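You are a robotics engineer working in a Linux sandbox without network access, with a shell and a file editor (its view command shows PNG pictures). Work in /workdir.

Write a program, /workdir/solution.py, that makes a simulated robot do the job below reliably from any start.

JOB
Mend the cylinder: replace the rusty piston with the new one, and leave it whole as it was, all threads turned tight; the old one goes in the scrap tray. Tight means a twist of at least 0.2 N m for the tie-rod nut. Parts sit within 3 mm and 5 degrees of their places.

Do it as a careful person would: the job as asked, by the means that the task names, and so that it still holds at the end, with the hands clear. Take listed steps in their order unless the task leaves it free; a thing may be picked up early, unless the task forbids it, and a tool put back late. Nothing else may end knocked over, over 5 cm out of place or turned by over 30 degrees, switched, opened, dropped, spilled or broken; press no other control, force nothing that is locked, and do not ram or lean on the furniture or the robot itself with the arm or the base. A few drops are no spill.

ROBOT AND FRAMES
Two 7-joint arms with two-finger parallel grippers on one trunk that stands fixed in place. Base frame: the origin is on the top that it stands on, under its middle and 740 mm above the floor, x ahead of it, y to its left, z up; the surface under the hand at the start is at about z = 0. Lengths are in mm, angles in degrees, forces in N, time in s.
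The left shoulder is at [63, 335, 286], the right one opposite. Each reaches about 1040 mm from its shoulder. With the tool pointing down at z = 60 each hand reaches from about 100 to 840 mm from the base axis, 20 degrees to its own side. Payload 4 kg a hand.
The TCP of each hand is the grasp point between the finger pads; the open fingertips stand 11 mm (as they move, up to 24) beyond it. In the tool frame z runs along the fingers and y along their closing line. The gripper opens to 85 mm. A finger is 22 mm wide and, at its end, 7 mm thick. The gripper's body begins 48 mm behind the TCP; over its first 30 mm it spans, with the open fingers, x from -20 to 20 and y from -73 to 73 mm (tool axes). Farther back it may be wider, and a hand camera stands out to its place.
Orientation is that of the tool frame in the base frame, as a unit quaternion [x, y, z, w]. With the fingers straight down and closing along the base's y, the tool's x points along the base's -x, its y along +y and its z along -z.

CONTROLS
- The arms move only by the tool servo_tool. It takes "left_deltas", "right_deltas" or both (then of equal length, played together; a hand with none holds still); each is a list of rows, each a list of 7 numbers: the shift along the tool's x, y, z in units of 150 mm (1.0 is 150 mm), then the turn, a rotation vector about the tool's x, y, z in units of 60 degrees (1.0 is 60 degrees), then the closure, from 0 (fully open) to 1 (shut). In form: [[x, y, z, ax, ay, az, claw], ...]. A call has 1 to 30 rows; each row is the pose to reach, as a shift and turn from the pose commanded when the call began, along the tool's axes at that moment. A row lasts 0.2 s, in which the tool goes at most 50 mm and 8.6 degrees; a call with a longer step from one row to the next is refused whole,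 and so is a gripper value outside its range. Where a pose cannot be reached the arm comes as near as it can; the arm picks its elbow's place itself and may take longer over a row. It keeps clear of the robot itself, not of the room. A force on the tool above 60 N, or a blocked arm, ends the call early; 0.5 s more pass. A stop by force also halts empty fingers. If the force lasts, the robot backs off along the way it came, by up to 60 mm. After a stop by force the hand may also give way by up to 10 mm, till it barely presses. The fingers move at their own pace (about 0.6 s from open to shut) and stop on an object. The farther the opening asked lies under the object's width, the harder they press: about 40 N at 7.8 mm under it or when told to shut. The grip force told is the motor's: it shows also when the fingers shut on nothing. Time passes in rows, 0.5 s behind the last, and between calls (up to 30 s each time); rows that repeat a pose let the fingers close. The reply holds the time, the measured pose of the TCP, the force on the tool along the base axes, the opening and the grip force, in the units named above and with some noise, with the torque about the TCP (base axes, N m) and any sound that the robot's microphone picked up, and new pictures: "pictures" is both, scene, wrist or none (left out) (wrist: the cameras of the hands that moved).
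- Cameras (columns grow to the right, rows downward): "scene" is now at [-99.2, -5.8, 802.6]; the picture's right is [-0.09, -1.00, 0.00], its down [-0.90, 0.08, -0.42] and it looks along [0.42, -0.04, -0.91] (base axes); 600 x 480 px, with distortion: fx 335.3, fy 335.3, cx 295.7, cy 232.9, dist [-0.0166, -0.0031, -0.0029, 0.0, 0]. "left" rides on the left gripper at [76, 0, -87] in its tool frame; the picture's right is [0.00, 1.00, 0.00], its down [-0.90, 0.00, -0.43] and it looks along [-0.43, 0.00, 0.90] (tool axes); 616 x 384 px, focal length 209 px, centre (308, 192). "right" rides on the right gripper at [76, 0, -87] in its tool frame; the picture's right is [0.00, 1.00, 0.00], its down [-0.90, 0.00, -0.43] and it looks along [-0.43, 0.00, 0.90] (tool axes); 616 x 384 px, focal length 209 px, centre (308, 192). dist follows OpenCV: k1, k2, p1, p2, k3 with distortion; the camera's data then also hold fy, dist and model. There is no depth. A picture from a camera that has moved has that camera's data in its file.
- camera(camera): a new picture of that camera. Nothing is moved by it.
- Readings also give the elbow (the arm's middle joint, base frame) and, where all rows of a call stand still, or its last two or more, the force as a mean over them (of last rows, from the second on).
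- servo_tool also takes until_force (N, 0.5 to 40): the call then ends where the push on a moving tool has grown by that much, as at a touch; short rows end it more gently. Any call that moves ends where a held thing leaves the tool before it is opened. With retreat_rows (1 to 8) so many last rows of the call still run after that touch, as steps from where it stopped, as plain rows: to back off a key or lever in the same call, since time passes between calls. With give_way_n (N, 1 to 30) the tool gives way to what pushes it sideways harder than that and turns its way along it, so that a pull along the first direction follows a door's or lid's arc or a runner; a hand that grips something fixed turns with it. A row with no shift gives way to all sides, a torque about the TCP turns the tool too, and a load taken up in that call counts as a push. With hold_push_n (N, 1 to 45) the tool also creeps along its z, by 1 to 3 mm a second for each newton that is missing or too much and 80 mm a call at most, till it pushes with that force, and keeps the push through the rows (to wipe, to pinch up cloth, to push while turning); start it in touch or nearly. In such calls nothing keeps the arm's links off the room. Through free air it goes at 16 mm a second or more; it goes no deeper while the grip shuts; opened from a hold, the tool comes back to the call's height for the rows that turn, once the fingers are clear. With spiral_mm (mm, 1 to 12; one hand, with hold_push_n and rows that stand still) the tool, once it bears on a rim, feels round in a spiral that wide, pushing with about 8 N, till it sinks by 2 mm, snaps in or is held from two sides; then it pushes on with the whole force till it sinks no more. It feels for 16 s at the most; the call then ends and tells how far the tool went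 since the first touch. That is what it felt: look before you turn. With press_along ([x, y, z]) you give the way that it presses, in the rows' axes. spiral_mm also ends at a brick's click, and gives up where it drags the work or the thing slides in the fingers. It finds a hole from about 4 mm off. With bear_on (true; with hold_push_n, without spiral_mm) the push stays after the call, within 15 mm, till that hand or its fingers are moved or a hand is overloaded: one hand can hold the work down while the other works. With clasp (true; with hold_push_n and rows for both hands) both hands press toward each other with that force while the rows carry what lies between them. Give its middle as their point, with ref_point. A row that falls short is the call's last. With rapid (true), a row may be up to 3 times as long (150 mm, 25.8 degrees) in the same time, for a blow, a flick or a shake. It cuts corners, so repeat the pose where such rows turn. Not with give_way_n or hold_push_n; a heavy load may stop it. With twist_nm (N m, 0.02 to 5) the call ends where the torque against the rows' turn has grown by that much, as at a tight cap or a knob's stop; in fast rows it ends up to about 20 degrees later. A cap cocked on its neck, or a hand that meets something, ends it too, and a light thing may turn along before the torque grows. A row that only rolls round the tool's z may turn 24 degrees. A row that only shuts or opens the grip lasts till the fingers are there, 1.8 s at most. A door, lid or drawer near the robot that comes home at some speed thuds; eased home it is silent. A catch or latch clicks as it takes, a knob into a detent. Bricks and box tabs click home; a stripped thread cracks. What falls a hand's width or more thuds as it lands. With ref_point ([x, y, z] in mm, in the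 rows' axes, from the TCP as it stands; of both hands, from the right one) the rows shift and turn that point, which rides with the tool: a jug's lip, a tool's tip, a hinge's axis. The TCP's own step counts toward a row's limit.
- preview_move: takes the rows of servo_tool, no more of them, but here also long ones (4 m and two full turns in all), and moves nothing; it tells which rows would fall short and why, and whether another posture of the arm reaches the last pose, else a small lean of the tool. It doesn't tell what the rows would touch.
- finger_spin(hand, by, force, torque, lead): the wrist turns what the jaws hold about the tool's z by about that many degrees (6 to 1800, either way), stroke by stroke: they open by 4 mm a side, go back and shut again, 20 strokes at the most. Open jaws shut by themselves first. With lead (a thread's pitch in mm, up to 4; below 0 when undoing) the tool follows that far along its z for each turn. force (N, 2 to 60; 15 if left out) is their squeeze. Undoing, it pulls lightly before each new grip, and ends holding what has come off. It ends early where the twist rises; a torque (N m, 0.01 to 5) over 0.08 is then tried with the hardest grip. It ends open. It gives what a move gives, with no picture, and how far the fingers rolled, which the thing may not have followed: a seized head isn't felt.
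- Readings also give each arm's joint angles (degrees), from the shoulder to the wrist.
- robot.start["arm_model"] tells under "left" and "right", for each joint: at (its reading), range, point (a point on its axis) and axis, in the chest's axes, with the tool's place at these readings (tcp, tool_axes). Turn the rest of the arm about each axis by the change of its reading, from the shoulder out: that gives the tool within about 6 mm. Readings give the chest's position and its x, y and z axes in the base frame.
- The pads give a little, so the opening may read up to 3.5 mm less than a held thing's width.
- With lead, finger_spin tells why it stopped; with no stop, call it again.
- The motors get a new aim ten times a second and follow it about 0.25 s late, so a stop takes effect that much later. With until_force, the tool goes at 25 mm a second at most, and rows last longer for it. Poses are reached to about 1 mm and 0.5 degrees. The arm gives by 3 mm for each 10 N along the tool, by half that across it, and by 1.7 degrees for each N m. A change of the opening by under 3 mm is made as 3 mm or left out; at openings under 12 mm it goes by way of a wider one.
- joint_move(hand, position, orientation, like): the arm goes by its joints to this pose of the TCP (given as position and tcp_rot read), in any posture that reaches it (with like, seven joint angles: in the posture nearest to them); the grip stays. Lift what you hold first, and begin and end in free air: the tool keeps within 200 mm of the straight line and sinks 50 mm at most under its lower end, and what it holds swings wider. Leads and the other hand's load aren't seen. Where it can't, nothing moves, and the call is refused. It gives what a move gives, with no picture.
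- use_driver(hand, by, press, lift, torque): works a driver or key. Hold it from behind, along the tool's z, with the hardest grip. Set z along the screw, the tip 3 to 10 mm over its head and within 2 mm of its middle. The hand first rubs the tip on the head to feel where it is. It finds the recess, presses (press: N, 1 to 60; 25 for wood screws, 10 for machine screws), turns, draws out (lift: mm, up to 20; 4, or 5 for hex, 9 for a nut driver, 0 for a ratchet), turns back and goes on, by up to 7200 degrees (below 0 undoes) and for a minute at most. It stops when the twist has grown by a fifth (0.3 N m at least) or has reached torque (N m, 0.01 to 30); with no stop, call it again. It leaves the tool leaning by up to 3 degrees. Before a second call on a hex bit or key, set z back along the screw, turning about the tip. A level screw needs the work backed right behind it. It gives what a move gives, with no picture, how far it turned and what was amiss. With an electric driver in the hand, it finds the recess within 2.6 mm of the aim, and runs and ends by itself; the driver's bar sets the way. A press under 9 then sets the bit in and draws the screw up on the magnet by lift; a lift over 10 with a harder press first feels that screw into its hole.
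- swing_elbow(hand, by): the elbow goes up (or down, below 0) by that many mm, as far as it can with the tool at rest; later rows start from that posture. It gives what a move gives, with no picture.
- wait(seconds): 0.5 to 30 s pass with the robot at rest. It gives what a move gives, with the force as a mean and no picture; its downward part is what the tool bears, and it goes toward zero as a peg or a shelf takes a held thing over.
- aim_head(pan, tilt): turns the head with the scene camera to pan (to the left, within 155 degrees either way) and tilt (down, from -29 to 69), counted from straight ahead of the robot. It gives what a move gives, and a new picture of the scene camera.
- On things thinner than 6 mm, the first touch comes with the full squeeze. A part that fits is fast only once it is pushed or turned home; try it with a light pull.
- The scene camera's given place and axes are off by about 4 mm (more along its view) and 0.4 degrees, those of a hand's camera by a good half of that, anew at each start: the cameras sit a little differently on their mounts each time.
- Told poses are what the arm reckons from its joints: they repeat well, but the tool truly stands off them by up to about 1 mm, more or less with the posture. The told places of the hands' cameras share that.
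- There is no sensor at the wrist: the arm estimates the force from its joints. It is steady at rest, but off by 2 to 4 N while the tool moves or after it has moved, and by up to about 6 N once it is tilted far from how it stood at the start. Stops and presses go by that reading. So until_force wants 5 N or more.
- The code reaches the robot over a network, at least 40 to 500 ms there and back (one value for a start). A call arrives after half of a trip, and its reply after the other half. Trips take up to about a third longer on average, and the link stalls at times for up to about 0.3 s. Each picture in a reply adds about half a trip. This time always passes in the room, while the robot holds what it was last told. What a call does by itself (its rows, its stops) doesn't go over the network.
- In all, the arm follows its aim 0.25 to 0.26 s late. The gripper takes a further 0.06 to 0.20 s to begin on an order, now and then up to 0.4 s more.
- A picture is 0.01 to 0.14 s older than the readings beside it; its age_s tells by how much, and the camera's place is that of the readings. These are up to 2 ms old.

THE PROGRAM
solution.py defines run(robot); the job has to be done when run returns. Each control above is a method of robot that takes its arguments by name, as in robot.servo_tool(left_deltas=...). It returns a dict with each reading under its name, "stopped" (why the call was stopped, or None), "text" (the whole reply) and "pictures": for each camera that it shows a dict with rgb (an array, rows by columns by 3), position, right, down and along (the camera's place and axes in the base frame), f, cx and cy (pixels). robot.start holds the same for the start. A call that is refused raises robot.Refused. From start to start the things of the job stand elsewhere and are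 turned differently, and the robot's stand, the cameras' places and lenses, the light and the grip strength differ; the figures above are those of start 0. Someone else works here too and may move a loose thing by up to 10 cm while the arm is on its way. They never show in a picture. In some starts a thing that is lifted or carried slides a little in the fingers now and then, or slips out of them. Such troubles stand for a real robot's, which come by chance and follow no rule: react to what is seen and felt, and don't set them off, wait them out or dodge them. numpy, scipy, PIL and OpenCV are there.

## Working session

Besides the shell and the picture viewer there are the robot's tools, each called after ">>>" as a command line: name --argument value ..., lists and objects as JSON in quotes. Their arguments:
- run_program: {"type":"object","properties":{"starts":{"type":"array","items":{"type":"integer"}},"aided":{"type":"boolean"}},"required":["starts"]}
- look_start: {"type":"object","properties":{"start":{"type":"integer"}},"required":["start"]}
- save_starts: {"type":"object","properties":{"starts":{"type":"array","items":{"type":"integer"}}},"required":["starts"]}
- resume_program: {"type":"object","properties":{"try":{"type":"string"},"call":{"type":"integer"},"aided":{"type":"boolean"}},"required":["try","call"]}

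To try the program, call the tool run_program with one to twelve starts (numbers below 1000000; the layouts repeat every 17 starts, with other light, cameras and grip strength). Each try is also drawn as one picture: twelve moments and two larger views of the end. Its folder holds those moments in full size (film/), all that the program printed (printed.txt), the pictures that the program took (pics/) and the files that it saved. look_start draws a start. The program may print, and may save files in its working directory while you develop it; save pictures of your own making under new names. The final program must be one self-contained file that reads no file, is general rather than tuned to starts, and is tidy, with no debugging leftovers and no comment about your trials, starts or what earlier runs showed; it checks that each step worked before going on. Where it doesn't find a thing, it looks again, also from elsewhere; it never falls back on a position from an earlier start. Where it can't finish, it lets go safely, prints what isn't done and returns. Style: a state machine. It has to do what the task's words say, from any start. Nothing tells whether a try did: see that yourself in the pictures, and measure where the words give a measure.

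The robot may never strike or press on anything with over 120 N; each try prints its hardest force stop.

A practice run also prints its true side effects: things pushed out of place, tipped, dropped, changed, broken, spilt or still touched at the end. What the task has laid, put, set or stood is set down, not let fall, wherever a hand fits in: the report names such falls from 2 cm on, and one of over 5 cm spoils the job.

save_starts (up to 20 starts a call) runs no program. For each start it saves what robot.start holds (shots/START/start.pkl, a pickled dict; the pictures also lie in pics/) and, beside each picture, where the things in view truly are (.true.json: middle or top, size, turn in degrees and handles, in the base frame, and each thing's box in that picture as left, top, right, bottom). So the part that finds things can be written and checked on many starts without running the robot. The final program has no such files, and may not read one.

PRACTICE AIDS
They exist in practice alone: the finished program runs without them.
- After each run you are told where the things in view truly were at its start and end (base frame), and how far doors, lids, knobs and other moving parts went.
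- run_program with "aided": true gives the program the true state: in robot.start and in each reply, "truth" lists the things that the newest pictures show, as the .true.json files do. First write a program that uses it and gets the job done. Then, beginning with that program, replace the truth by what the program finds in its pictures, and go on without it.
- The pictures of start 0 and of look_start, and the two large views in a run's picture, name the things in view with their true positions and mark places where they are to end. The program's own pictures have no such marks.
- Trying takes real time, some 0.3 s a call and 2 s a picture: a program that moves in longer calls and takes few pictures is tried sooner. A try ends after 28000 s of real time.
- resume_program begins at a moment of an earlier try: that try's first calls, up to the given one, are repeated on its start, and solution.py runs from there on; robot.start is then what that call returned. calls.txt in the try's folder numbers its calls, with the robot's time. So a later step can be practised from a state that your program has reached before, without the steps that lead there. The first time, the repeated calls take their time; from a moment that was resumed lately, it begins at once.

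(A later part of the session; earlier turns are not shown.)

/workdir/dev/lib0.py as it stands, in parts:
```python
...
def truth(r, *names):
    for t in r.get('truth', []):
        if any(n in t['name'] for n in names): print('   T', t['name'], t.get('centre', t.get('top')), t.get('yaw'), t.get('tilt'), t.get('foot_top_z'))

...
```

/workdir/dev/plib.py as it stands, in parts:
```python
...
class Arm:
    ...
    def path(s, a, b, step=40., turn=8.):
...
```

>>> run_program --starts '[34,35,36,37,38,39,40,41,42]' --aided true

```text
start 34: the program ran to its end; ended at 58 s after 38 calls; force stops 0; side effects: none; picture: runs/013_start34/film.png
truly, at the start (base frame, mm): new piston middle [184.0, -280.0, 50.0], turned 142.0 degrees; cylinder head middle [247.0, -111.0, 92.0], turned -90.0 degrees; tie-rod nut middle [223.0, -80.0, 108.0], turned -90.0 degrees; tie-rod nut middle [223.0, -142.0, 108.0], turned -90.0 degrees; tie-rod nut middle [285.0, -80.0, 108.0], turned -90.0 degrees; tie-rod nut middle [285.0, -142.0, 108.0], turned -90.0 degrees; rusty piston middle [254.0, -111.0, 80.0], turned -90.0 degrees; scrap tray top [224.0, 152.0, 4.0], turned -62.0 degrees; cylinder leaflet middle [582.0, -112.0, 133.0], turned -93.0 degrees; stock carton middle [599.0, 206.0, 45.0], turned -91.0 degrees; black solenoid middle [369.0, -371.0, 16.0], turned -93.0 degrees; green solenoid middle [389.0, -491.0, 16.0], turned -99.0 degrees; stock carton middle [599.0, -428.0, 50.0], turned -90.0 degrees
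truly, at the end (base frame, mm): new piston middle [184.0, -280.0, 50.0], turned 142.0 degrees; cylinder head middle [247.0, -111.0, 92.0], turned -90.0 degrees; tie-rod nut middle [223.0, -80.0, 108.0], turned -90.0 degrees; tie-rod nut middle [223.0, -142.0, 108.0], turned -90.0 degrees; tie-rod nut middle [285.0, -80.0, 108.0], turned -90.0 degrees; tie-rod nut middle [285.0, -142.0, 108.0], turned -90.0 degrees; rusty piston middle [254.0, -111.0, 80.0], turned -90.0 degrees; scrap tray top [224.0, 152.0, 4.0], turned -62.0 degrees; scrap tray middle [224.0, 152.0, 15.0], turned -62.0 degrees; green solenoid middle [389.0, -491.0, 16.0], turned -99.0 degrees; stock carton middle [599.0, 206.0, 45.0], turned -91.0 degrees; black solenoid middle [369.0, -371.0, 16.0], turned -93.0 degrees
left piston 0 60
tray None

start 35: the program ran to its end; ended at 57 s after 36 calls; force stops 0; side effects: none; picture: runs/013_start35/film.png
truly, at the start (base frame, mm): new piston middle [242.0, -327.0, 50.0], turned 109.0 degrees; cylinder head middle [247.0, -161.0, 92.0], turned -90.0 degrees; tie-rod nut middle [223.0, -130.0, 108.0], turned -90.0 degrees; tie-rod nut middle [223.0, -192.0, 108.0], turned -90.0 degrees; tie-rod nut middle [285.0, -130.0, 108.0], turned -90.0 degrees; tie-rod nut middle [285.0, -192.0, 108.0], turned -90.0 degrees; rusty piston middle [254.0, -161.0, 80.0], turned -90.0 degrees; scrap tray top [265.0, 108.0, 4.0], turned -105.0 degrees; stock carton middle [599.0, -478.0, 50.0], turned -90.0 degrees; stock carton middle [599.0, -658.0, 65.0], turned -90.0 degrees; green solenoid middle [389.0, -541.0, 16.0], turned -99.0 degrees; black solenoid middle [369.0, -421.0, 16.0], turned -93.0 degrees; cylinder leaflet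 middle [548.0, -161.0, 133.0], turned -90.0 degrees; stock carton middle [599.0, 156.0, 45.0], turned -91.0 degrees; stock carton middle [599.0, -856.0, 60.0], turned -90.0 degrees; scrap tray middle [265.0, 108.0, 15.0], turned -105.0 degrees
truly, at the end (base frame, mm): new piston middle [242.0, -327.0, 50.0], turned 109.0 degrees; cylinder head middle [247.0, -161.0, 92.0], turned -90.0 degrees; tie-rod nut middle [223.0, -130.0, 108.0], turned -90.0 degrees; tie-rod nut middle [223.0, -192.0, 108.0], turned -90.0 degrees; tie-rod nut middle [285.0, -130.0, 108.0], turned -90.0 degrees; tie-rod nut middle [285.0, -192.0, 108.0], turned -90.0 degrees; rusty piston middle [254.0, -161.0, 80.0], turned -90.0 degrees; scrap tray top [265.0, 108.0, 4.0], turned -105.0 degrees; scrap tray middle [265.0, 108.0, 15.0], turned -105.0 degrees; stock carton middle [599.0, 156.0, 45.0], turned -91.0 degrees; green solenoid middle [389.0, -541.0, 16.0], turned -99.0 degrees; black solenoid middle [369.0, -421.0, 16.0], turned -93.0 degrees; cylinder leaflet middle [548.0, -161.0, 133.0], turned -90.0 degrees; stock carton middle [599.0, 336.0, 60.0], turned -90.0 degrees
left piston 0 0
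tray None

start 36: the program ran to its end; ended at 67 s after 52 calls; force stops 0; side effects: none; picture: runs/013_start36/film.png
truly, at the start (base frame, mm): new piston middle [171.0, 392.0, 50.0], turned 16.0 degrees; cylinder head middle [153.0, 211.0, 92.0], turned 90.0 degrees; tie-rod nut middle [177.0, 180.0, 108.0], turned 90.0 degrees; tie-rod nut middle [177.0, 242.0, 108.0], turned 90.0 degrees; tie-rod nut middle [115.0, 180.0, 108.0], turned 90.0 degrees; tie-rod nut middle [115.0, 242.0, 108.0], turned 90.0 degrees; rusty piston middle [146.0, 211.0, 80.0], turned 90.0 degrees; scrap tray top [183.0, -94.0, 4.0], turned 54.0 degrees; scrap tray middle [183.0, -94.0, 15.0], turned 54.0 degrees
truly, at the end (base frame, mm): new piston middle [171.0, 392.0, 50.0], turned 16.0 degrees; cylinder head middle [153.0, 211.0, 92.0], turned 90.0 degrees; tie-rod nut middle [177.0, 180.0, 108.0], turned 90.0 degrees; tie-rod nut middle [177.0, 242.0, 108.0], turned 90.0 degrees; tie-rod nut middle [115.0, 180.0, 108.0], turned 90.0 degrees; tie-rod nut middle [115.0, 242.0, 108.0], turned 90.0 degrees; rusty piston middle [146.0, 211.0, 80.0], turned 90.0 degrees; scrap tray top [183.0, -94.0, 4.0], turned 54.0 degrees; scrap tray middle [183.0, -94.0, 15.0], turned 54.0 degrees; stock carton middle [-199.0, -106.0, 45.0], turned 89.0 degrees
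31.0 right go [146. 211. 330.] err [-3.1 -0.6 -0.3] [0.  0.2 0.4] q [ 66.4  37.1 -33.2  55.1  19.2  92.5 -11.8] None []
no piston
tray None

start 37: the program ran to its end; ended at 51 s after 35 calls; force stops 0; side effects: none; picture: runs/013_start37/film.png
truly, at the start (base frame, mm): new piston middle [384.0, 25.0, 50.0], turned -171.0 degrees; cylinder head middle [247.0, 39.0, 92.0], turned -90.0 degrees; tie-rod nut middle [223.0, 70.0, 108.0], turned -90.0 degrees; tie-rod nut middle [223.0, 8.0, 108.0], turned -90.0 degrees; tie-rod nut middle [285.0, 70.0, 108.0], turned -90.0 degrees; tie-rod nut middle [285.0, 8.0, 108.0], turned -90.0 degrees; rusty piston middle [254.0, 39.0, 80.0], turned -90.0 degrees; scrap tray top [274.0, 376.0, 4.0], turned -127.0 degrees; cylinder leaflet middle [541.0, 40.0, 133.0], turned -89.0 degrees; black solenoid middle [369.0, -221.0, 16.0], turned -93.0 degrees; stock carton middle [599.0, 536.0, 60.0], turned -90.0 degrees; stock carton middle [599.0, 356.0, 45.0], turned -91.0 degrees; scrap tray middle [274.0, 376.0, 15.0], turned -127.0 degrees; stock carton middle [599.0, -278.0, 50.0], turned -90.0 degrees; green solenoid middle [389.0, -341.0, 16.0], turned -99.0 degrees
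truly, at the end (base frame, mm): new piston middle [384.0, 25.0, 50.0], turned -171.0 degrees; cylinder head middle [247.0, 39.0, 92.0], turned -90.0 degrees; tie-rod nut middle [223.0, 70.0, 108.0], turned -90.0 degrees; tie-rod nut middle [223.0, 8.0, 108.0], turned -90.0 degrees; tie-rod nut middle [285.0, 70.0, 108.0], turned -90.0 degrees; tie-rod nut middle [285.0, 8.0, 108.0], turned -90.0 degrees; rusty piston middle [254.0, 39.0, 80.0], turned -90.0 degrees; scrap tray top [274.0, 376.0, 4.0], turned -127.0 degrees; cylinder leaflet middle [541.0, 40.0, 133.0], turned -89.0 degrees; black solenoid middle [369.0, -221.0, 16.0], turned -93.0 degrees; scrap tray middle [274.0, 376.0, 15.0], turned -127.0 degrees
right piston 0 0
tray row 3, 4 (row 3: joint 4 at its end (1 is at the shoulder); short by 56.0 mm and

start 38: the program ran to its end; ended at 56 s after 37 calls; force stops 0; side effects: none; picture: runs/013_start38/film.png
truly, at the start (base frame, mm): new piston middle [368.0, -108.0, 50.0], turned -109.0 degrees; cylinder head middle [247.0, -111.0, 92.0], turned -90.0 degrees; tie-rod nut middle [223.0, -80.0, 108.0], turned -90.0 degrees; tie-rod nut middle [223.0, -142.0, 108.0], turned -90.0 degrees; tie-rod nut middle [285.0, -80.0, 108.0], turned -90.0 degrees; tie-rod nut middle [285.0, -142.0, 108.0], turned -90.0 degrees; rusty piston middle [254.0, -111.0, 80.0], turned -90.0 degrees; scrap tray top [193.0, 120.0, 4.0], turned -126.0 degrees; cylinder leaflet middle [573.0, -111.0, 133.0], turned -87.0 degrees; stock carton middle [599.0, 206.0, 45.0], turned -91.0 degrees; black solenoid middle [369.0, -371.0, 16.0], turned -93.0 degrees; green solenoid middle [389.0, -491.0, 16.0], turned -99.0 degrees; stock carton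 middle [599.0, -428.0, 50.0], turned -90.0 degrees; stock carton middle [599.0, 386.0, 60.0], turned -90.0 degrees
truly, at the end (base frame, mm): new piston middle [368.0, -108.0, 50.0], turned -109.0 degrees; cylinder head middle [247.0, -111.0, 92.0], turned -90.0 degrees; tie-rod nut middle [223.0, -80.0, 108.0], turned -90.0 degrees; tie-rod nut middle [223.0, -142.0, 108.0], turned -90.0 degrees; tie-rod nut middle [285.0, -80.0, 108.0], turned -90.0 degrees; tie-rod nut middle [285.0, -142.0, 108.0], turned -90.0 degrees; rusty piston middle [254.0, -111.0, 80.0], turned -90.0 degrees; scrap tray top [193.0, 120.0, 4.0], turned -126.0 degrees; scrap tray middle [193.0, 120.0, 15.0], turned -126.0 degrees; green solenoid middle [389.0, -491.0, 16.0], turned -99.0 degrees; black solenoid middle [369.0, -371.0, 16.0], turned -93.0 degrees
26.5 left go [ 254. -111.  330.] err [3.  0.8 0.7] [-0.1  0.1  0.2] q [ 50.   26.  -26.1  71.2  11.1  85.2  -8.8] None []
left piston 0 0
tray None

start 39: the program ran to its end; ended at 52 s after 36 calls; force stops 0; side effects: none; picture: runs/013_start39/film.png
truly, at the start (base frame, mm): new piston middle [356.0, -35.0, 50.0], turned 1.0 degrees; cylinder head middle [247.0, -161.0, 92.0], turned -90.0 degrees; tie-rod nut middle [223.0, -130.0, 108.0], turned -90.0 degrees; tie-rod nut middle [223.0, -192.0, 108.0], turned -90.0 degrees; tie-rod nut middle [285.0, -130.0, 108.0], turned -90.0 degrees; tie-rod nut middle [285.0, -192.0, 108.0], turned -90.0 degrees; rusty piston middle [254.0, -161.0, 80.0], turned -90.0 degrees; scrap tray top [185.0, 169.0, 4.0], turned -90.0 degrees; stock carton middle [599.0, -478.0, 50.0], turned -89.0 degrees; black solenoid middle [369.0, -421.0, 16.0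], turned -93.0 degrees; green solenoid middle [389.0, -541.0, 16.0], turned -99.0 degrees; stock carton middle [599.0, -658.0, 65.0], turned -90.0 degrees; cylinder leaflet middle [529.0, -160.0, 133.0], turned -92.0 degrees; stock carton middle [599.0, 156.0, 45.0], turned -91.0 degrees
truly, at the end (base frame, mm): new piston middle [356.0, -35.0, 50.0], turned 1.0 degrees; cylinder head middle [247.0, -161.0, 92.0], turned -90.0 degrees; tie-rod nut middle [223.0, -130.0, 108.0], turned -90.0 degrees; tie-rod nut middle [223.0, -192.0, 108.0], turned -90.0 degrees; tie-rod nut middle [285.0, -130.0, 108.0], turned -90.0 degrees; tie-rod nut middle [285.0, -192.0, 108.0], turned -90.0 degrees; rusty piston middle [254.0, -161.0, 80.0], turned -90.0 degrees; scrap tray top [185.0, 169.0, 4.0], turned -90.0 degrees; scrap tray middle [185.0, 169.0, 15.0], turned -90.0 degrees; green solenoid middle [389.0, -541.0, 16.0], turned -99.0 degrees; black solenoid middle [369.0, -421.0, 16.0], turned -93.0 degrees
left piston 0 0
tray None

start 40: the program ran to its end; ended at 52 s after 37 calls; force stops 0; side effects: none; picture: runs/013_start40/film.png
truly, at the start (base frame, mm): new piston middle [108.0, -124.0, 50.0], turned 68.0 degrees; cylinder head middle [197.0, 39.0, 92.0], turned -90.0 degrees; tie-rod nut middle [173.0, 70.0, 108.0], turned -90.0 degrees; tie-rod nut middle [173.0, 8.0, 108.0], turned -90.0 degrees; tie-rod nut middle [235.0, 70.0, 108.0], turned -90.0 degrees; tie-rod nut middle [235.0, 8.0, 108.0], turned -90.0 degrees; rusty piston middle [204.0, 39.0, 80.0], turned -90.0 degrees; scrap tray top [220.0, 299.0, 4.0], turned -96.0 degrees; cylinder leaflet middle [511.0, 39.0, 133.0], turned -92.0 degrees; stock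 carton middle [549.0, 356.0, 45.0], turned -91.0 degrees; stock carton middle [549.0, 536.0, 60.0], turned -90.0 degrees; black solenoid middle [319.0, -221.0, 16.0], turned -93.0 degrees; stock carton middle [549.0, -278.0, 50.0], turned -90.0 degrees; green solenoid middle [339.0, -341.0, 16.0], turned -99.0 degrees; scrap tray middle [220.0, 299.0, 15.0], turned -96.0 degrees
truly, at the end (base frame, mm): new piston middle [190.0, -124.0, 50.0], turned 68.0 degrees; cylinder head middle [197.0, 39.0, 92.0], turned -90.0 degrees; tie-rod nut middle [173.0, 70.0, 108.0], turned -90.0 degrees; tie-rod nut middle [173.0, 8.0, 108.0], turned -90.0 degrees; tie-rod nut middle [235.0, 70.0, 108.0], turned -90.0 degrees; tie-rod nut middle [235.0, 8.0, 108.0], turned -90.0 degrees; rusty piston middle [204.0, 39.0, 80.0], turned -90.0 degrees; scrap tray top [220.0, 299.0, 4.0], turned -96.0 degrees; scrap tray middle [220.0, 299.0, 15.0], turned -96.0 degrees; stock carton middle [549.0, 356.0, 45.0], turned -91.0 degrees; cylinder leaflet middle [511.0, 39.0, 133.0], turned -92.0 degrees; stock carton middle [549.0, 536.0, 60.0], turned -90.0 degrees
right piston 0 0
tray None

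start 41: the program ran to its end; ended at 58 s after 37 calls; force stops 0; side effects: none; picture: runs/013_start41/film.png
truly, at the start (base frame, mm): new piston middle [299.0, -286.0, 50.0], turned 129.0 degrees; cylinder head middle [247.0, -111.0, 92.0], turned -90.0 degrees; tie-rod nut middle [223.0, -80.0, 108.0], turned -90.0 degrees; tie-rod nut middle [223.0, -142.0, 108.0], turned -90.0 degrees; tie-rod nut middle [285.0, -80.0, 108.0], turned -90.0 degrees; tie-rod nut middle [285.0, -142.0, 108.0], turned -90.0 degrees; rusty piston middle [254.0, -111.0, 80.0], turned -90.0 degrees; scrap tray top [227.0, 198.0, 4.0], turned -77.0 degrees; cylinder leaflet middle [570.0, -114.0, 133.0], turned -91.0 degrees; stock carton middle [599.0, 206.0, 45.0], turned -91.0 degrees; black solenoid middle [369.0, -371.0, 16.0], turned -93.0 degrees; stock carton middle [599.0, -428.0, 50.0], turned -89.0 degrees; green solenoid middle [389.0, -491.0, 16.0], turned -99.0 degrees; stock carton middle [599.0, 386.0, 60.0], turned -89.0 degrees; stock carton middle [599.0, -608.0, 65.0], turned -90.0 degrees; scrap tray middle [227.0, 198.0, 15.0], turned -77.0 degrees
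truly, at the end (base frame, mm): new piston middle [299.0, -286.0, 50.0], turned 129.0 degrees; cylinder head middle [247.0, -111.0, 92.0], turned -90.0 degrees; tie-rod nut middle [223.0, -80.0, 108.0], turned -90.0 degrees; tie-rod nut middle [223.0, -142.0, 108.0], turned -90.0 degrees; tie-rod nut middle [285.0, -80.0, 108.0], turned -90.0 degrees; tie-rod nut middle [285.0, -142.0, 108.0], turned -90.0 degrees; rusty piston middle [254.0, -111.0, 80.0], turned -90.0 degrees; scrap tray top [227.0, 198.0, 4.0], turned -77.0 degrees; scrap tray middle [227.0, 198.0, 15.0], turned -77.0 degrees; green solenoid middle [389.0, -491.0, 16.0], turned -99.0 degrees; stock carton middle [599.0, 206.0, 45.0], turned -91.0 degrees; black solenoid middle [369.0, -371.0, 16.0], turned -93.0 degrees
left piston 0 0
tray None

start 42: the program ran to its end; ended at 63 s after 41 calls; force stops 0; side effects: none; picture: runs/013_start42/film.png
truly, at the start (base frame, mm): new piston middle [242.0, -370.0, 50.0], turned 86.0 degrees; cylinder head middle [247.0, -161.0, 92.0], turned -90.0 degrees; tie-rod nut middle [223.0, -130.0, 108.0], turned -90.0 degrees; tie-rod nut middle [223.0, -192.0, 108.0], turned -90.0 degrees; tie-rod nut middle [285.0, -130.0, 108.0], turned -90.0 degrees; tie-rod nut middle [285.0, -192.0, 108.0], turned -90.0 degrees; rusty piston middle [254.0, -161.0, 80.0], turned -90.0 degrees; scrap tray top [180.0, 54.0, 4.0], turned -103.0 degrees; green solenoid middle [389.0, -541.0, 16.0], turned -99.0 degrees; cylinder leaflet middle [548.0, -161.0, 133.0], turned -90.0 degrees; black solenoid middle [369.0, -421.0, 16.0], turned -93.0 degrees; stock carton middle [599.0, -478.0, 50.0], turned -90.0 degrees; stock carton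 middle [599.0, -658.0, 65.0], turned -90.0 degrees; stock carton middle [599.0, 156.0, 45.0], turned -91.0 degrees
truly, at the end (base frame, mm): new piston middle [242.0, -370.0, 50.0], turned 86.0 degrees; cylinder head middle [247.0, -161.0, 92.0], turned -90.0 degrees; tie-rod nut middle [223.0, -130.0, 108.0], turned -90.0 degrees; tie-rod nut middle [223.0, -192.0, 108.0], turned -90.0 degrees; tie-rod nut middle [285.0, -130.0, 108.0], turned -90.0 degrees; tie-rod nut middle [285.0, -192.0, 108.0], turned -90.0 degrees; rusty piston middle [254.0, -161.0, 80.0], turned -90.0 degrees; scrap tray top [180.0, 54.0, 4.0], turned -103.0 degrees; scrap tray middle [180.0, 54.0, 15.0], turned -103.0 degrees; green solenoid middle [389.0, -541.0, 16.0], turned -99.0 degrees; black solenoid middle [369.0, -421.0, 16.0], turned -93.0 degrees; cylinder leaflet middle [548.0, -161.0, 133.0], turned -90.0 degrees
26.0 left go [ 254. -161.  330.] err [-3.3  0.7 -1. ] [ 0.3 -0.  -0.1] q [ 51.2  34.5 -36.   60.6  19.5  90.5 -13.4] None []
left piston 15 0
tray None
```

>>> run_program --starts '[43,44,45,46,47,48,49,50]' --aided true

```text
start 43: the program ran to its end; ended at 57 s after 36 calls; force stops 0; side effects: none; picture: runs/014_start43/film.png
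truly, at the start (base frame, mm): new piston middle [359.0, -107.0, 50.0], turned 142.0 degrees; cylinder head middle [247.0, -211.0, 92.0], turned -90.0 degrees; tie-rod nut middle [223.0, -180.0, 108.0], turned -90.0 degrees; tie-rod nut middle [223.0, -242.0, 108.0], turned -90.0 degrees; tie-rod nut middle [285.0, -180.0, 108.0], turned -90.0 degrees; tie-rod nut middle [285.0, -242.0, 108.0], turned -90.0 degrees; rusty piston middle [254.0, -211.0, 80.0], turned -90.0 degrees; scrap tray top [165.0, 74.0, 4.0], turned -79.0 degrees; cylinder leaflet middle [543.0, -213.0, 133.0], turned -92.0 degrees; green solenoid middle [389.0, -591.0, 16.0], turned -99.0 degrees; black solenoid middle [369.0, -471.0, 16.0], turned -93.0 degrees; stock carton middle [599.0, 106.0, 45.0], turned -91.0 degrees; stock carton middle [599.0, -528.0, 50.0], turned -90.0 degrees; stock carton middle [599.0, -708.0, 65.0], turned -90.0 degrees
truly, at the end (base frame, mm): new piston middle [359.0, -107.0, 50.0], turned 142.0 degrees; cylinder head middle [247.0, -211.0, 92.0], turned -90.0 degrees; tie-rod nut middle [223.0, -180.0, 108.0], turned -90.0 degrees; tie-rod nut middle [223.0, -242.0, 108.0], turned -90.0 degrees; tie-rod nut middle [285.0, -180.0, 108.0], turned -90.0 degrees; tie-rod nut middle [285.0, -242.0, 108.0], turned -90.0 degrees; rusty piston middle [254.0, -211.0, 80.0], turned -90.0 degrees; scrap tray top [165.0, 74.0, 4.0], turned -79.0 degrees; scrap tray middle [165.0, 74.0, 15.0], turned -79.0 degrees; black solenoid middle [369.0, -471.0, 16.0], turned -93.0 degrees; green solenoid middle [389.0, -591.0, 16.0], turned -99.0 degrees
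24.9 left go [ 254. -211.  330.] err [-1.1 -0.1 -3.3] [ 0.1 -0.1 -0.1] q [ 61.   40.4 -24.1  47.1  15.5  95.   -8.1] None []
left piston 0 0
tray None

start 44: the program ran to its end; ended at 59 s after 47 calls; force stops 0; side effects: none; picture: runs/014_start44/film.png
truly, at the start (base frame, mm): new piston middle [137.0, -231.0, 50.0], turned 143.0 degrees; cylinder head middle [247.0, -11.0, 92.0], turned -90.0 degrees; tie-rod nut middle [223.0, 20.0, 108.0], turned -90.0 degrees; tie-rod nut middle [223.0, -42.0, 108.0], turned -90.0 degrees; tie-rod nut middle [285.0, 20.0, 108.0], turned -90.0 degrees; tie-rod nut middle [285.0, -42.0, 108.0], turned -90.0 degrees; rusty piston middle [254.0, -11.0, 80.0], turned -90.0 degrees; scrap tray top [259.0, 308.0, 4.0], turned -54.0 degrees; cylinder leaflet middle [548.0, -11.0, 133.0], turned -90.0 degrees; black solenoid middle [369.0, -271.0, 16.0], turned -93.0 degrees; stock carton middle [599.0, -328.0, 50.0], turned -89.0 degrees; stock carton middle [599.0, 306.0, 45.0], turned -91.0 degrees; scrap tray middle [259.0, 308.0, 15.0], turned -54.0 degrees; green solenoid middle [389.0, -391.0, 16.0], turned -99.0 degrees; stock carton middle [599.0, 486.0, 60.0], turned -89.0 degrees
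truly, at the end (base frame, mm): new piston middle [137.0, -231.0, 50.0], turned 143.0 degrees; cylinder head middle [247.0, -11.0, 92.0], turned -90.0 degrees; tie-rod nut middle [223.0, 20.0, 108.0], turned -90.0 degrees; tie-rod nut middle [223.0, -42.0, 108.0], turned -90.0 degrees; tie-rod nut middle [285.0, 20.0, 108.0], turned -90.0 degrees; tie-rod nut middle [285.0, -42.0, 108.0], turned -90.0 degrees; rusty piston middle [254.0, -11.0, 80.0], turned -90.0 degrees; scrap tray top [259.0, 308.0, 4.0], turned -54.0 degrees; scrap tray middle [259.0, 308.0, 15.0], turned -54.0 degrees; stock carton middle [599.0, 306.0, 45.0], turned -91.0 degrees; stock carton middle [599.0, 486.0, 60.0], turned -89.0 degrees
right piston -15 0
tray None
58.1 right go [259. 308. 240.] err [ 0.6 -0.5  3.3] [ 0.3 -0.4 -0.1] q [ 70.4  57.8 -11.2  25.3   9.9  97.   -2.5] None []

start 45: the program ran to its end; ended at 68 s after 39 calls; force stops 0; side effects: none; picture: runs/014_start45/film.png
truly, at the start (base frame, mm): new piston middle [96.0, -223.0, 50.0], turned -8.0 degrees; cylinder head middle [247.0, -111.0, 92.0], turned -90.0 degrees; tie-rod nut middle [223.0, -80.0, 108.0], turned -90.0 degrees; tie-rod nut middle [223.0, -142.0, 108.0], turned -90.0 degrees; tie-rod nut middle [285.0, -80.0, 108.0], turned -90.0 degrees; tie-rod nut middle [285.0, -142.0, 108.0], turned -90.0 degrees; rusty piston middle [254.0, -111.0, 80.0], turned -90.0 degrees; scrap tray top [228.0, 234.0, 4.0], turned -105.0 degrees; stock carton middle [599.0, -428.0, 50.0], turned -90.0 degrees; cylinder leaflet middle [501.0, -111.0, 133.0], turned -89.0 degrees; green solenoid middle [389.0, -491.0, 16.0], turned -99.0 degrees; stock carton middle [599.0, -608.0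, 65.0], turned -90.0 degrees; black solenoid middle [369.0, -371.0, 16.0], turned -93.0 degrees; stock carton middle [599.0, 206.0, 45.0], turned -91.0 degrees; scrap tray middle [228.0, 234.0, 15.0], turned -105.0 degrees
truly, at the end (base frame, mm): new piston middle [96.0, -223.0, 50.0], turned -8.0 degrees; cylinder head middle [247.0, -111.0, 92.0], turned -90.0 degrees; tie-rod nut middle [223.0, -80.0, 108.0], turned -90.0 degrees; tie-rod nut middle [223.0, -142.0, 108.0], turned -90.0 degrees; tie-rod nut middle [285.0, -80.0, 108.0], turned -90.0 degrees; tie-rod nut middle [285.0, -142.0, 108.0], turned -90.0 degrees; rusty piston middle [254.0, -111.0, 80.0], turned -90.0 degrees; scrap tray top [228.0, 234.0, 4.0], turned -105.0 degrees; cylinder leaflet middle [501.0, -111.0, 133.0], turned -89.0 degrees; black solenoid middle [369.0, -371.0, 16.0], turned -93.0 degrees; green solenoid middle [389.0, -491.0, 16.0], turned -99.0 degrees; scrap tray middle [228.0, 234.0, 15.0], turned -105.0 degrees
left piston 0 120
tray row 4 (row 4: joint 4 at its end (1 is at the shoulder); short by 21.0 mm and 0.

start 46: the program ran to its end; ended at 52 s after 37 calls; force stops 0; side effects: none; picture: runs/014_start46/film.png
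truly, at the start (base frame, mm): new piston middle [287.0, -173.0, 50.0], turned 52.0 degrees; cylinder head middle [247.0, -11.0, 92.0], turned -90.0 degrees; tie-rod nut middle [223.0, 20.0, 108.0], turned -90.0 degrees; tie-rod nut middle [223.0, -42.0, 108.0], turned -90.0 degrees; tie-rod nut middle [285.0, 20.0, 108.0], turned -90.0 degrees; tie-rod nut middle [285.0, -42.0, 108.0], turned -90.0 degrees; rusty piston middle [254.0, -11.0, 80.0], turned -90.0 degrees; scrap tray top [297.0, 215.0, 4.0], turned -74.0 degrees; stock carton middle [599.0, -328.0, 50.0], turned -90.0 degrees; cylinder leaflet middle [548.0, -11.0, 133.0], turned -90.0 degrees; black solenoid middle [369.0, -271.0, 16.0], turned -93.0 degrees; scrap tray middle [297.0, 215.0, 15.0], turned -74.0 degrees; stock carton middle [599.0, 306.0, 45.0], turned -91.0 degrees; green solenoid middle [389.0, -391.0, 16.0], turned -99.0 degrees; stock carton middle [599.0, -508.0, 65.0], turned -90.0 degrees; stock carton middle [599.0, 486.0, 60.0], turned -90.0 degrees
truly, at the end (base frame, mm): new piston middle [287.0, -173.0, 50.0], turned 52.0 degrees; cylinder head middle [247.0, -11.0, 92.0], turned -90.0 degrees; tie-rod nut middle [223.0, 20.0, 108.0], turned -90.0 degrees; tie-rod nut middle [223.0, -42.0, 108.0], turned -90.0 degrees; tie-rod nut middle [285.0, 20.0, 108.0], turned -90.0 degrees; tie-rod nut middle [285.0, -42.0, 108.0], turned -90.0 degrees; rusty piston middle [254.0, -11.0, 80.0], turned -90.0 degrees; scrap tray top [297.0, 215.0, 4.0], turned -74.0 degrees; scrap tray middle [297.0, 215.0, 15.0], turned -74.0 degrees; cylinder leaflet middle [548.0, -11.0, 133.0], turned -90.0 degrees; stock carton middle [599.0, 306.0, 45.0], turned -91.0 degrees; stock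 carton middle [599.0, 486.0, 60.0], turned -90.0 degrees
right piston 0 0
tray None

start 47: the program ran to its end; ended at 62 s after 42 calls; force stops 0; side effects: none; picture: runs/014_start47/film.png
truly, at the start (base frame, mm): new piston middle [215.0, -356.0, 50.0], turned -142.0 degrees; cylinder head middle [197.0, -161.0, 92.0], turned -90.0 degrees; tie-rod nut middle [173.0, -130.0, 108.0], turned -90.0 degrees; tie-rod nut middle [173.0, -192.0, 108.0], turned -90.0 degrees; tie-rod nut middle [235.0, -130.0, 108.0], turned -90.0 degrees; tie-rod nut middle [235.0, -192.0, 108.0], turned -90.0 degrees; rusty piston middle [204.0, -161.0, 80.0], turned -90.0 degrees; scrap tray top [163.0, 67.0, 4.0], turned -99.0 degrees; cylinder leaflet middle [404.0, -161.0, 133.0], turned -90.0 degrees; stock carton middle [549.0, -478.0, 50.0], turned -89.0 degrees; green solenoid middle [339.0, -541.0, 16.0], turned -99.0 degrees; black solenoid middle [319.0, -421.0, 16.0], turned -93.0 degrees; stock carton middle [549.0, -658.0, 65.0], turned -90.0 degrees; stock carton middle [549.0, 156.0, 45.0], turned -91.0 degrees; scrap tray middle [163.0, 67.0, 15.0], turned -99.0 degrees
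truly, at the end (base frame, mm): new piston middle [215.0, -356.0, 50.0], turned -142.0 degrees; cylinder head middle [197.0, -161.0, 92.0], turned -90.0 degrees; tie-rod nut middle [173.0, -130.0, 108.0], turned -90.0 degrees; tie-rod nut middle [173.0, -192.0, 108.0], turned -90.0 degrees; tie-rod nut middle [235.0, -130.0, 108.0], turned -90.0 degrees; tie-rod nut middle [235.0, -192.0, 108.0], turned -90.0 degrees; rusty piston middle [204.0, -161.0, 80.0], turned -90.0 degrees; scrap tray top [163.0, 67.0, 4.0], turned -99.0 degrees; scrap tray middle [163.0, 67.0, 15.0], turned -99.0 degrees; cylinder leaflet middle [404.0, -161.0, 133.0], turned -90.0 degrees; green solenoid middle [339.0, -541.0, 16.0], turned -99.0 degrees; black solenoid middle [319.0, -421.0, 16.0], turned -93.0 degrees; stock carton middle [549.0, 156.0, 45.0], turned -91.0 degrees; stock carton middle [549.0, -658.0, 65.0], turned -90.0 degrees; stock carton middle [549.0, -478.0, 50.0], turned -89.0 degrees
left piston 15 0
tray None

start 48: the program ran to its end; ended at 66 s after 38 calls; force stops 0; side effects: none; picture: runs/014_start48/film.png
truly, at the start (base frame, mm): new piston middle [242.0, -249.0, 50.0], turned -32.0 degrees; cylinder head middle [247.0, -111.0, 92.0], turned -90.0 degrees; tie-rod nut middle [223.0, -80.0, 108.0], turned -90.0 degrees; tie-rod nut middle [223.0, -142.0, 108.0], turned -90.0 degrees; tie-rod nut middle [285.0, -80.0, 108.0], turned -90.0 degrees; tie-rod nut middle [285.0, -142.0, 108.0], turned -90.0 degrees; rusty piston middle [254.0, -111.0, 80.0], turned -90.0 degrees; scrap tray top [238.0, 159.0, 4.0], turned -91.0 degrees; cylinder leaflet middle [526.0, -111.0, 133.0], turned -92.0 degrees; stock carton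 middle [599.0, 206.0, 45.0], turned -91.0 degrees; black solenoid middle [369.0, -371.0, 16.0], turned -93.0 degrees; green solenoid middle [389.0, -491.0, 16.0], turned -99.0 degrees; stock carton middle [599.0, -428.0, 50.0], turned -89.0 degrees; stock carton middle [599.0, 386.0, 60.0], turned -89.0 degrees; stock carton middle [599.0, -608.0, 65.0], turned -90.0 degrees; scrap tray middle [238.0, 159.0, 15.0], turned -91.0 degrees
truly, at the end (base frame, mm): new piston middle [242.0, -249.0, 50.0], turned -32.0 degrees; cylinder head middle [247.0, -111.0, 92.0], turned -90.0 degrees; tie-rod nut middle [223.0, -80.0, 108.0], turned -90.0 degrees; tie-rod nut middle [223.0, -142.0, 108.0], turned -90.0 degrees; tie-rod nut middle [285.0, -80.0, 108.0], turned -90.0 degrees; tie-rod nut middle [285.0, -142.0, 108.0], turned -90.0 degrees; rusty piston middle [254.0, -111.0, 80.0], turned -90.0 degrees; scrap tray top [238.0, 159.0, 4.0], turned -91.0 degrees; scrap tray middle [238.0, 159.0, 15.0], turned -91.0 degrees; green solenoid middle [389.0, -491.0, 16.0], turned -99.0 degrees; stock carton middle [599.0, 206.0, 45.0], turned -91.0 degrees; cylinder leaflet middle [526.0, -111.0, 133.0], turned -92.0 degrees; black solenoid middle [369.0, -371.0, 16.0], turned -93.0 degrees
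left piston 0 0
tray None

start 49: the program ran to its end; ended at 77 s after 45 calls; force stops 0; side effects: none; picture: runs/014_start49/film.png
truly, at the start (base frame, mm): new piston middle [71.0, -134.0, 50.0], turned 11.0 degrees; cylinder head middle [197.0, -11.0, 92.0], turned -90.0 degrees; tie-rod nut middle [173.0, 20.0, 108.0], turned -90.0 degrees; tie-rod nut middle [173.0, -42.0, 108.0], turned -90.0 degrees; tie-rod nut middle [235.0, 20.0, 108.0], turned -90.0 degrees; tie-rod nut middle [235.0, -42.0, 108.0], turned -90.0 degrees; rusty piston middle [204.0, -11.0, 80.0], turned -90.0 degrees; scrap tray top [239.0, 324.0, 4.0], turned -115.0 degrees; cylinder leaflet middle [517.0, -11.0, 133.0], turned -88.0 degrees; stock carton middle [549.0, 306.0, 45.0], turned -91.0 degrees; stock carton middle [549.0, 486.0, 60.0], turned -90.0 degrees; stock carton middle [549.0, -328.0, 50.0], turned -90.0 degrees; black solenoid middle [319.0, -271.0, 16.0], turned -93.0 degrees; scrap tray middle [239.0, 324.0, 15.0], turned -115.0 degrees; green solenoid middle [339.0, -391.0, 16.0], turned -99.0 degrees
truly, at the end (base frame, mm): new piston middle [71.0, -134.0, 50.0], turned 11.0 degrees; cylinder head middle [197.0, -11.0, 92.0], turned -90.0 degrees; tie-rod nut middle [173.0, 20.0, 108.0], turned -90.0 degrees; tie-rod nut middle [173.0, -42.0, 108.0], turned -90.0 degrees; tie-rod nut middle [235.0, 20.0, 108.0], turned -90.0 degrees; tie-rod nut middle [235.0, -42.0, 108.0], turned -90.0 degrees; rusty piston middle [204.0, -11.0, 80.0], turned -90.0 degrees; scrap tray top [239.0, 324.0, 4.0], turned -115.0 degrees; scrap tray middle [239.0, 324.0, 15.0], turned -115.0 degrees; stock carton middle [549.0, 306.0,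 45.0], turned -91.0 degrees; stock carton middle [549.0, 486.0, 60.0], turned -90.0 degrees
right piston 15 -120
tray None

start 50: the program ran to its end; ended at 48 s after 37 calls; force stops 0; side effects: none; picture: runs/014_start50/film.png
truly, at the start (base frame, mm): new piston middle [266.0, -208.0, 50.0], turned -2.0 degrees; cylinder head middle [247.0, -11.0, 92.0], turned -90.0 degrees; tie-rod nut middle [223.0, 20.0, 108.0], turned -90.0 degrees; tie-rod nut middle [223.0, -42.0, 108.0], turned -90.0 degrees; tie-rod nut middle [285.0, 20.0, 108.0], turned -90.0 degrees; tie-rod nut middle [285.0, -42.0, 108.0], turned -90.0 degrees; rusty piston middle [254.0, -11.0, 80.0], turned -90.0 degrees; scrap tray top [237.0, 244.0, 4.0], turned -109.0 degrees; cylinder leaflet middle [553.0, -12.0, 133.0], turned -89.0 degrees; black solenoid middle [369.0, -271.0, 16.0], turned -93.0 degrees; stock carton middle [599.0, -328.0, 50.0], turned -89.0 degrees; stock carton middle [599.0, 306.0, 45.0], turned -91.0 degrees; green solenoid middle [389.0, -391.0, 16.0], turned -99.0 degrees; scrap tray middle [237.0, 244.0, 15.0], turned -109.0 degrees
truly, at the end (base frame, mm): new piston middle [328.0, -194.0, 50.0], turned -1.0 degrees; cylinder head middle [247.0, -11.0, 92.0], turned -90.0 degrees; tie-rod nut middle [223.0, 20.0, 108.0], turned -90.0 degrees; tie-rod nut middle [223.0, -42.0, 108.0], turned -90.0 degrees; tie-rod nut middle [285.0, 20.0, 108.0], turned -90.0 degrees; tie-rod nut middle [285.0, -42.0, 108.0], turned -90.0 degrees; rusty piston middle [254.0, -11.0, 80.0], turned -90.0 degrees; scrap tray top [237.0, 244.0, 4.0], turned -109.0 degrees; scrap tray middle [237.0, 244.0, 15.0], turned -109.0 degrees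; stock carton middle [599.0, 306.0, 45.0], turned -91.0 degrees; cylinder leaflet middle [553.0, -12.0, 133.0], turned -89.0 degrees
right piston 0 0
tray None
```

```bash
cd /workdir; cat runs/013_start34/pics/00[0-9]_scene.json | head -c 900; echo; ls runs/013_start34/pics | grep png | tr '\n' ' '
cat > dev/data.py <<'E'
import json, glob, os, numpy as np
from PIL import Image
def load(png):
    d = json.load(open(png[:-4]+'.json')); d['rgb'] = np.array(Image.open(png).convert('RGB')); return d
def pics(run, cam='*'): return sorted(glob.glob(f'{run}/pics/*_{cam}.png'))
def surveys():
    for run in sorted(glob.glob('/workdir/runs/01[34]_*')):
        f = [p for p in pics(run) if not os.path.basename(p).startswith('000')]
        yield run, f, json.load(open(run+'/truth.json'))
def sheet(ims, out, cols, labels=None):
    import cv2
    ims = [np.clip(i, 0, 255).astype(np.uint8) for i in ims]
    ims = [np.dstack([i]*3) if i.ndim == 2 else np.ascontiguousarray(i) for i in ims]
    h = max(i.shape[0] for i in ims); w = max(i.shape[1] for i in ims)
    W = np.zeros((h*((len(ims)+cols-1)//cols), w*cols, 3), np.uint8)
    for k, i in enumerate(ims):
        if labels: cv2.putText(i, str(labels[k]), (2, 11), 0, .4, (255, 0, 255))
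        W[k//cols*h:k//cols*h+i.shape[0], k%cols*w:k%cols*w+i.shape[1]] = i
    Image.fromarray(W).save(out)
E
```

```text
{"position": [-103.6, -0.8, 798.8], "right": [-0.0153, -0.9999, 0.0], "down": [-0.9319, 0.0142, -0.3624], "along": [0.3623, -0.0055, -0.932], "f": 319.6, "cx": 295.7, "cy": 232.9, "fy": 319.6, "dist": [-0.0166, -0.0031, -0.0029, 0.0, 0], "model": "radial", "age_s": 0.089}{"position": [-103.6, -0.0, 798.8], "right": [-0.0004, -1.0, 0.0], "down": [-0.932, 0.0004, -0.3624], "along": [0.3624, -0.0001, -0.932], "f": 319.6, "cx": 295.7, "cy": 232.9, "fy": 319.6, "dist": [-0.0166, -0.0031, -0.0029, 0.0, 0], "model": "radial", "age_s": 0.106}
000_left.png 000_right.png 000_scene.png 009_scene.png 010_left.png 011_right.png 015_left.png 017_left.png 021_left.png 024_left.png 028_left.png 031_left.png 038_left.png 040_left.png 046_left.png 
```

```bash
cd /workdir; python - <<'E'
import json,glob,collections
c=collections.Counter()
for f in glob.glob('runs/01[134]*/pics/000_*.json')+glob.glob('shots/*/pics/000_*[te].json'):
    if 'true' in f: continue
    d=json.load(open(f)); c[(f.split('_')[-1],d.get('model'),str(d.get('dist')),d['f'] if 'scene' not in f else 0,d['cx'],d['cy'])]+=1
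for k,v in c.items(): print(k,v)
E
cat > dev/see.py <<'E'
import cv2
import numpy as np
from scipy import ndimage
from scipy.optimize import least_squares
from scipy.spatial.transform import Rotation

def wrap(angle, period=360.):
    return (angle + period / 2) % period - period / 2

def bearing(v):
    return float(np.degrees(np.arctan2(v[1], v[0])))

def unit(angle):
    a = np.radians(angle)
    return np.stack([np.cos(a), np.sin(a)], -1)

def span(a, b):
    return np.linalg.norm(np.asarray(a)[..., :2] - np.asarray(b)[..., :2], axis=-1)

def at(xy, z):
    xy = np.asarray(xy, float)[..., :2]
    return np.concatenate([xy, np.broadcast_to(z, xy.shape[:-1])[..., None]], -1)

class View:
    """A picture with its camera's geometry; mount corrects the camera's told place."""

    def __init__(self, picture, mount=np.zeros(6)):
        self.picture = picture
        self.rgb = np.asarray(picture['rgb'], np.float32)
        axes = np.array([picture['right'], picture['down'], picture['along']], float).T
        self.origin = np.array(picture['position'], float) + axes @ mount[:3]
        self.axes = axes @ Rotation.from_rotvec(mount[3:], degrees=True).as_matrix()
        self.focal = np.array([picture['f'], picture.get('fy', picture['f'])], float)
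        self.middle = np.array([picture['cx'], picture['cy']], float) - .5
        self.dist = picture.get('dist') if picture.get('dist') is not None else [0.] * 5

    def project(self, points):
        c = (np.asarray(points, float) - self.origin) @ self.axes
        depth = np.maximum(c[..., 2], 1e-3)
        x, y = np.clip(c[..., 0] / depth, -2, 2), np.clip(c[..., 1] / depth, -2, 2)
        k1, k2, p1, p2, k3 = self.dist
        rr = x * x + y * y
        gain = 1 + rr * (k1 + rr * (k2 + rr * k3))
        return np.stack([x * gain + 2 * p1 * x * y + p2 * (rr + 2 * x * x),
                         y * gain + p1 * (rr + 2 * y * y) + 2 * p2 * x * y], -1) * self.focal + self.middle

    def sample(self, points):
        """Colours at a two-dimensional array of points, and which of them are in the picture."""
        uv = self.project(points).astype(np.float32)
        size = np.array(self.rgb.shape[1::-1]) - 1
        colours = cv2.remap(self.rgb, uv[..., 0], uv[..., 1], cv2.INTER_CUBIC, borderMode=cv2.BORDER_REPLICATE)
        return np.maximum(colours, 1.), ((uv > 0) & (uv < size)).all(-1)

    def pixel_size(self, point):
        return float((np.asarray(point) - self.origin) @ self.axes[:, 2] / self.focal[0])

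class Plan:
    """A picture redrawn as seen from above on the level z."""

    def __init__(self, view, centre, z, half, pitch):
        steps = np.arange(-round(half / pitch), round(half / pitch) + 1) * pitch
        self.xy = np.stack(np.meshgrid(centre[0] + steps, centre[1] + steps, indexing='ij'), -1)
        self.pitch = pitch
        self.rgb, self.seen = view.sample(at(self.xy, z))
        self.grey = self.rgb.mean(-1)

    def kernel_grid(self, radius):
        steps = np.arange(-int(radius / self.pitch) - 2, int(radius / self.pitch) + 3) * self.pitch
        return np.meshgrid(steps, steps, indexing='ij')

    def mean(self, image, outer, inner=-1.):
        """The mean of an image over a disc or an annulus round each point."""
        r = np.hypot(*self.kernel_grid(outer))
        kernel = ((r <= outer) & (r > inner)).astype(np.float32)
        return cv2.filter2D(image.astype(np.float32), -1, kernel / kernel.sum())

    def slopes(self):
        smooth = cv2.GaussianBlur(np.log(self.rgb + 12), (0, 0), .7)
        return np.gradient(smooth, axis=0), np.gradient(smooth, axis=1)

    def circle(self, radius, faint=.025):
        """How much of a circle's edge, from -1 to 1, lies round each point."""
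        gx, gy = self.slopes()
        xx, yy, xy = (gx * gx).mean(-1), (gy * gy).mean(-1), (gx * gy).mean(-1)
        weight = self.seen / (xx + yy + faint ** 2)
        x, y = self.kernel_grid(radius)
        ring = np.exp(-((np.hypot(x, y) - radius) / self.pitch) ** 2)
        turn = 2 * np.arctan2(y, x)
        return (cv2.filter2D((xx - yy) * weight, -1, ring * np.cos(turn) / ring.sum())
                + cv2.filter2D(2 * xy * weight, -1, ring * np.sin(turn) / ring.sum()))

    def peaks(self, score, least, apart, most=6):
        score, found = np.where(self.seen, score, -9.), []
        while len(found) < most and score.max() >= least:
            best = np.unravel_index(score.argmax(), score.shape)
            found.append((float(score[best]), self.xy[best]))
            score[span(self.xy, self.xy[best]) < apart] = -9.
        return found
E
cat > /tmp/t1.py <<'E'
import sys; sys.path.insert(0,'/workdir/dev')
from see import *; from data import *
np.set_printoptions(precision=2,suppress=True,linewidth=200)
for run,f,T in surveys():
    P=np.array(T['new piston']['centre'][:2]); out=run[-2:]+' '
    for p in f[:3]:
        v=View(load(p)); pl=Plan(v,(220,0),16,520,2.5)
        s=pl.circle(31); s[(pl.xy[...,0]>520)|(pl.xy[...,0]<-60)]=0
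        pk=pl.peaks(s,.2,30,4)
        out+=' | '+' '.join('%s%.2f'%('*' if span(x,P)<16 else ' ',a) for a,x in pk).ljust(24)
    print(out)
E
python /tmp/t1.py
```

```text
('left.json', None, 'None', 209.2, 308.0, 192.0) 36
('scene.json', 'radial', '[-0.0166, -0.0031, -0.0029, 0.0, 0]', 0, 295.7, 232.9) 36
('right.json', None, 'None', 209.2, 308.0, 192.0) 36
34  | *0.76  0.56  0.49  0.47  |  0.48  0.44  0.40  0.39  | *0.76  0.62  0.60  0.44 
35  | *0.74  0.57  0.48  0.47  |  0.45  0.43  0.36  0.34  | *0.76  0.55  0.41  0.40 
36  |  0.51  0.50  0.36  0.35  | *0.78  0.43  0.43  0.40  |  0.45  0.41  0.40  0.38 
37  | *0.69  0.57  0.48  0.44  |  0.63  0.53  0.41  0.38  | *0.70  0.56  0.56  0.54 
38  |  0.54  0.49 *0.47  0.43  |  0.48  0.43  0.38  0.38  | *0.71  0.62  0.56  0.53 
39  | *0.74  0.54  0.53  0.47  | *0.69  0.43  0.40  0.35  | *0.72  0.59  0.45  0.44 
40  | *0.85  0.55  0.53  0.45  |  0.52  0.49  0.48  0.40  | *0.76  0.57  0.54  0.46 
41  | *0.74  0.59  0.47  0.42  |  0.45  0.43  0.38  0.37  | *0.78  0.62  0.52  0.49 
42  | *0.75  0.57  0.46  0.42  |  0.44  0.42  0.37  0.35  | *0.83  0.61  0.45  0.37 
43  | *0.74  0.61  0.46  0.46  |  0.47  0.44  0.41  0.37  | *0.75  0.52  0.43  0.43 
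44  | *0.81  0.53  0.47  0.46  |  0.62  0.45  0.38  0.36  | *0.74  0.59  0.58  0.49 
45  | *0.81  0.57  0.49  0.48  | *0.54  0.44  0.43  0.41  | *0.76  0.55  0.53  0.53 
46  | *0.77  0.55  0.47  0.43  |  0.62  0.44  0.41  0.38  | *0.76  0.60  0.57  0.56 
47  | *0.71  0.57  0.50  0.48  |  0.45  0.44  0.42  0.40  | *0.79  0.52  0.46  0.45 
48  | *0.75  0.54  0.50  0.48  |  0.45  0.41  0.40  0.39  | *0.78  0.60  0.60  0.49 
49  | *0.88  0.53  0.52  0.48  | *0.61  0.52  0.45  0.44  | *0.76  0.64  0.57  0.49 
50  | *0.74  0.54  0.42  0.42  |  0.57  0.44  0.42  0.38  | *0.75  0.61  0.57  0.55 
```

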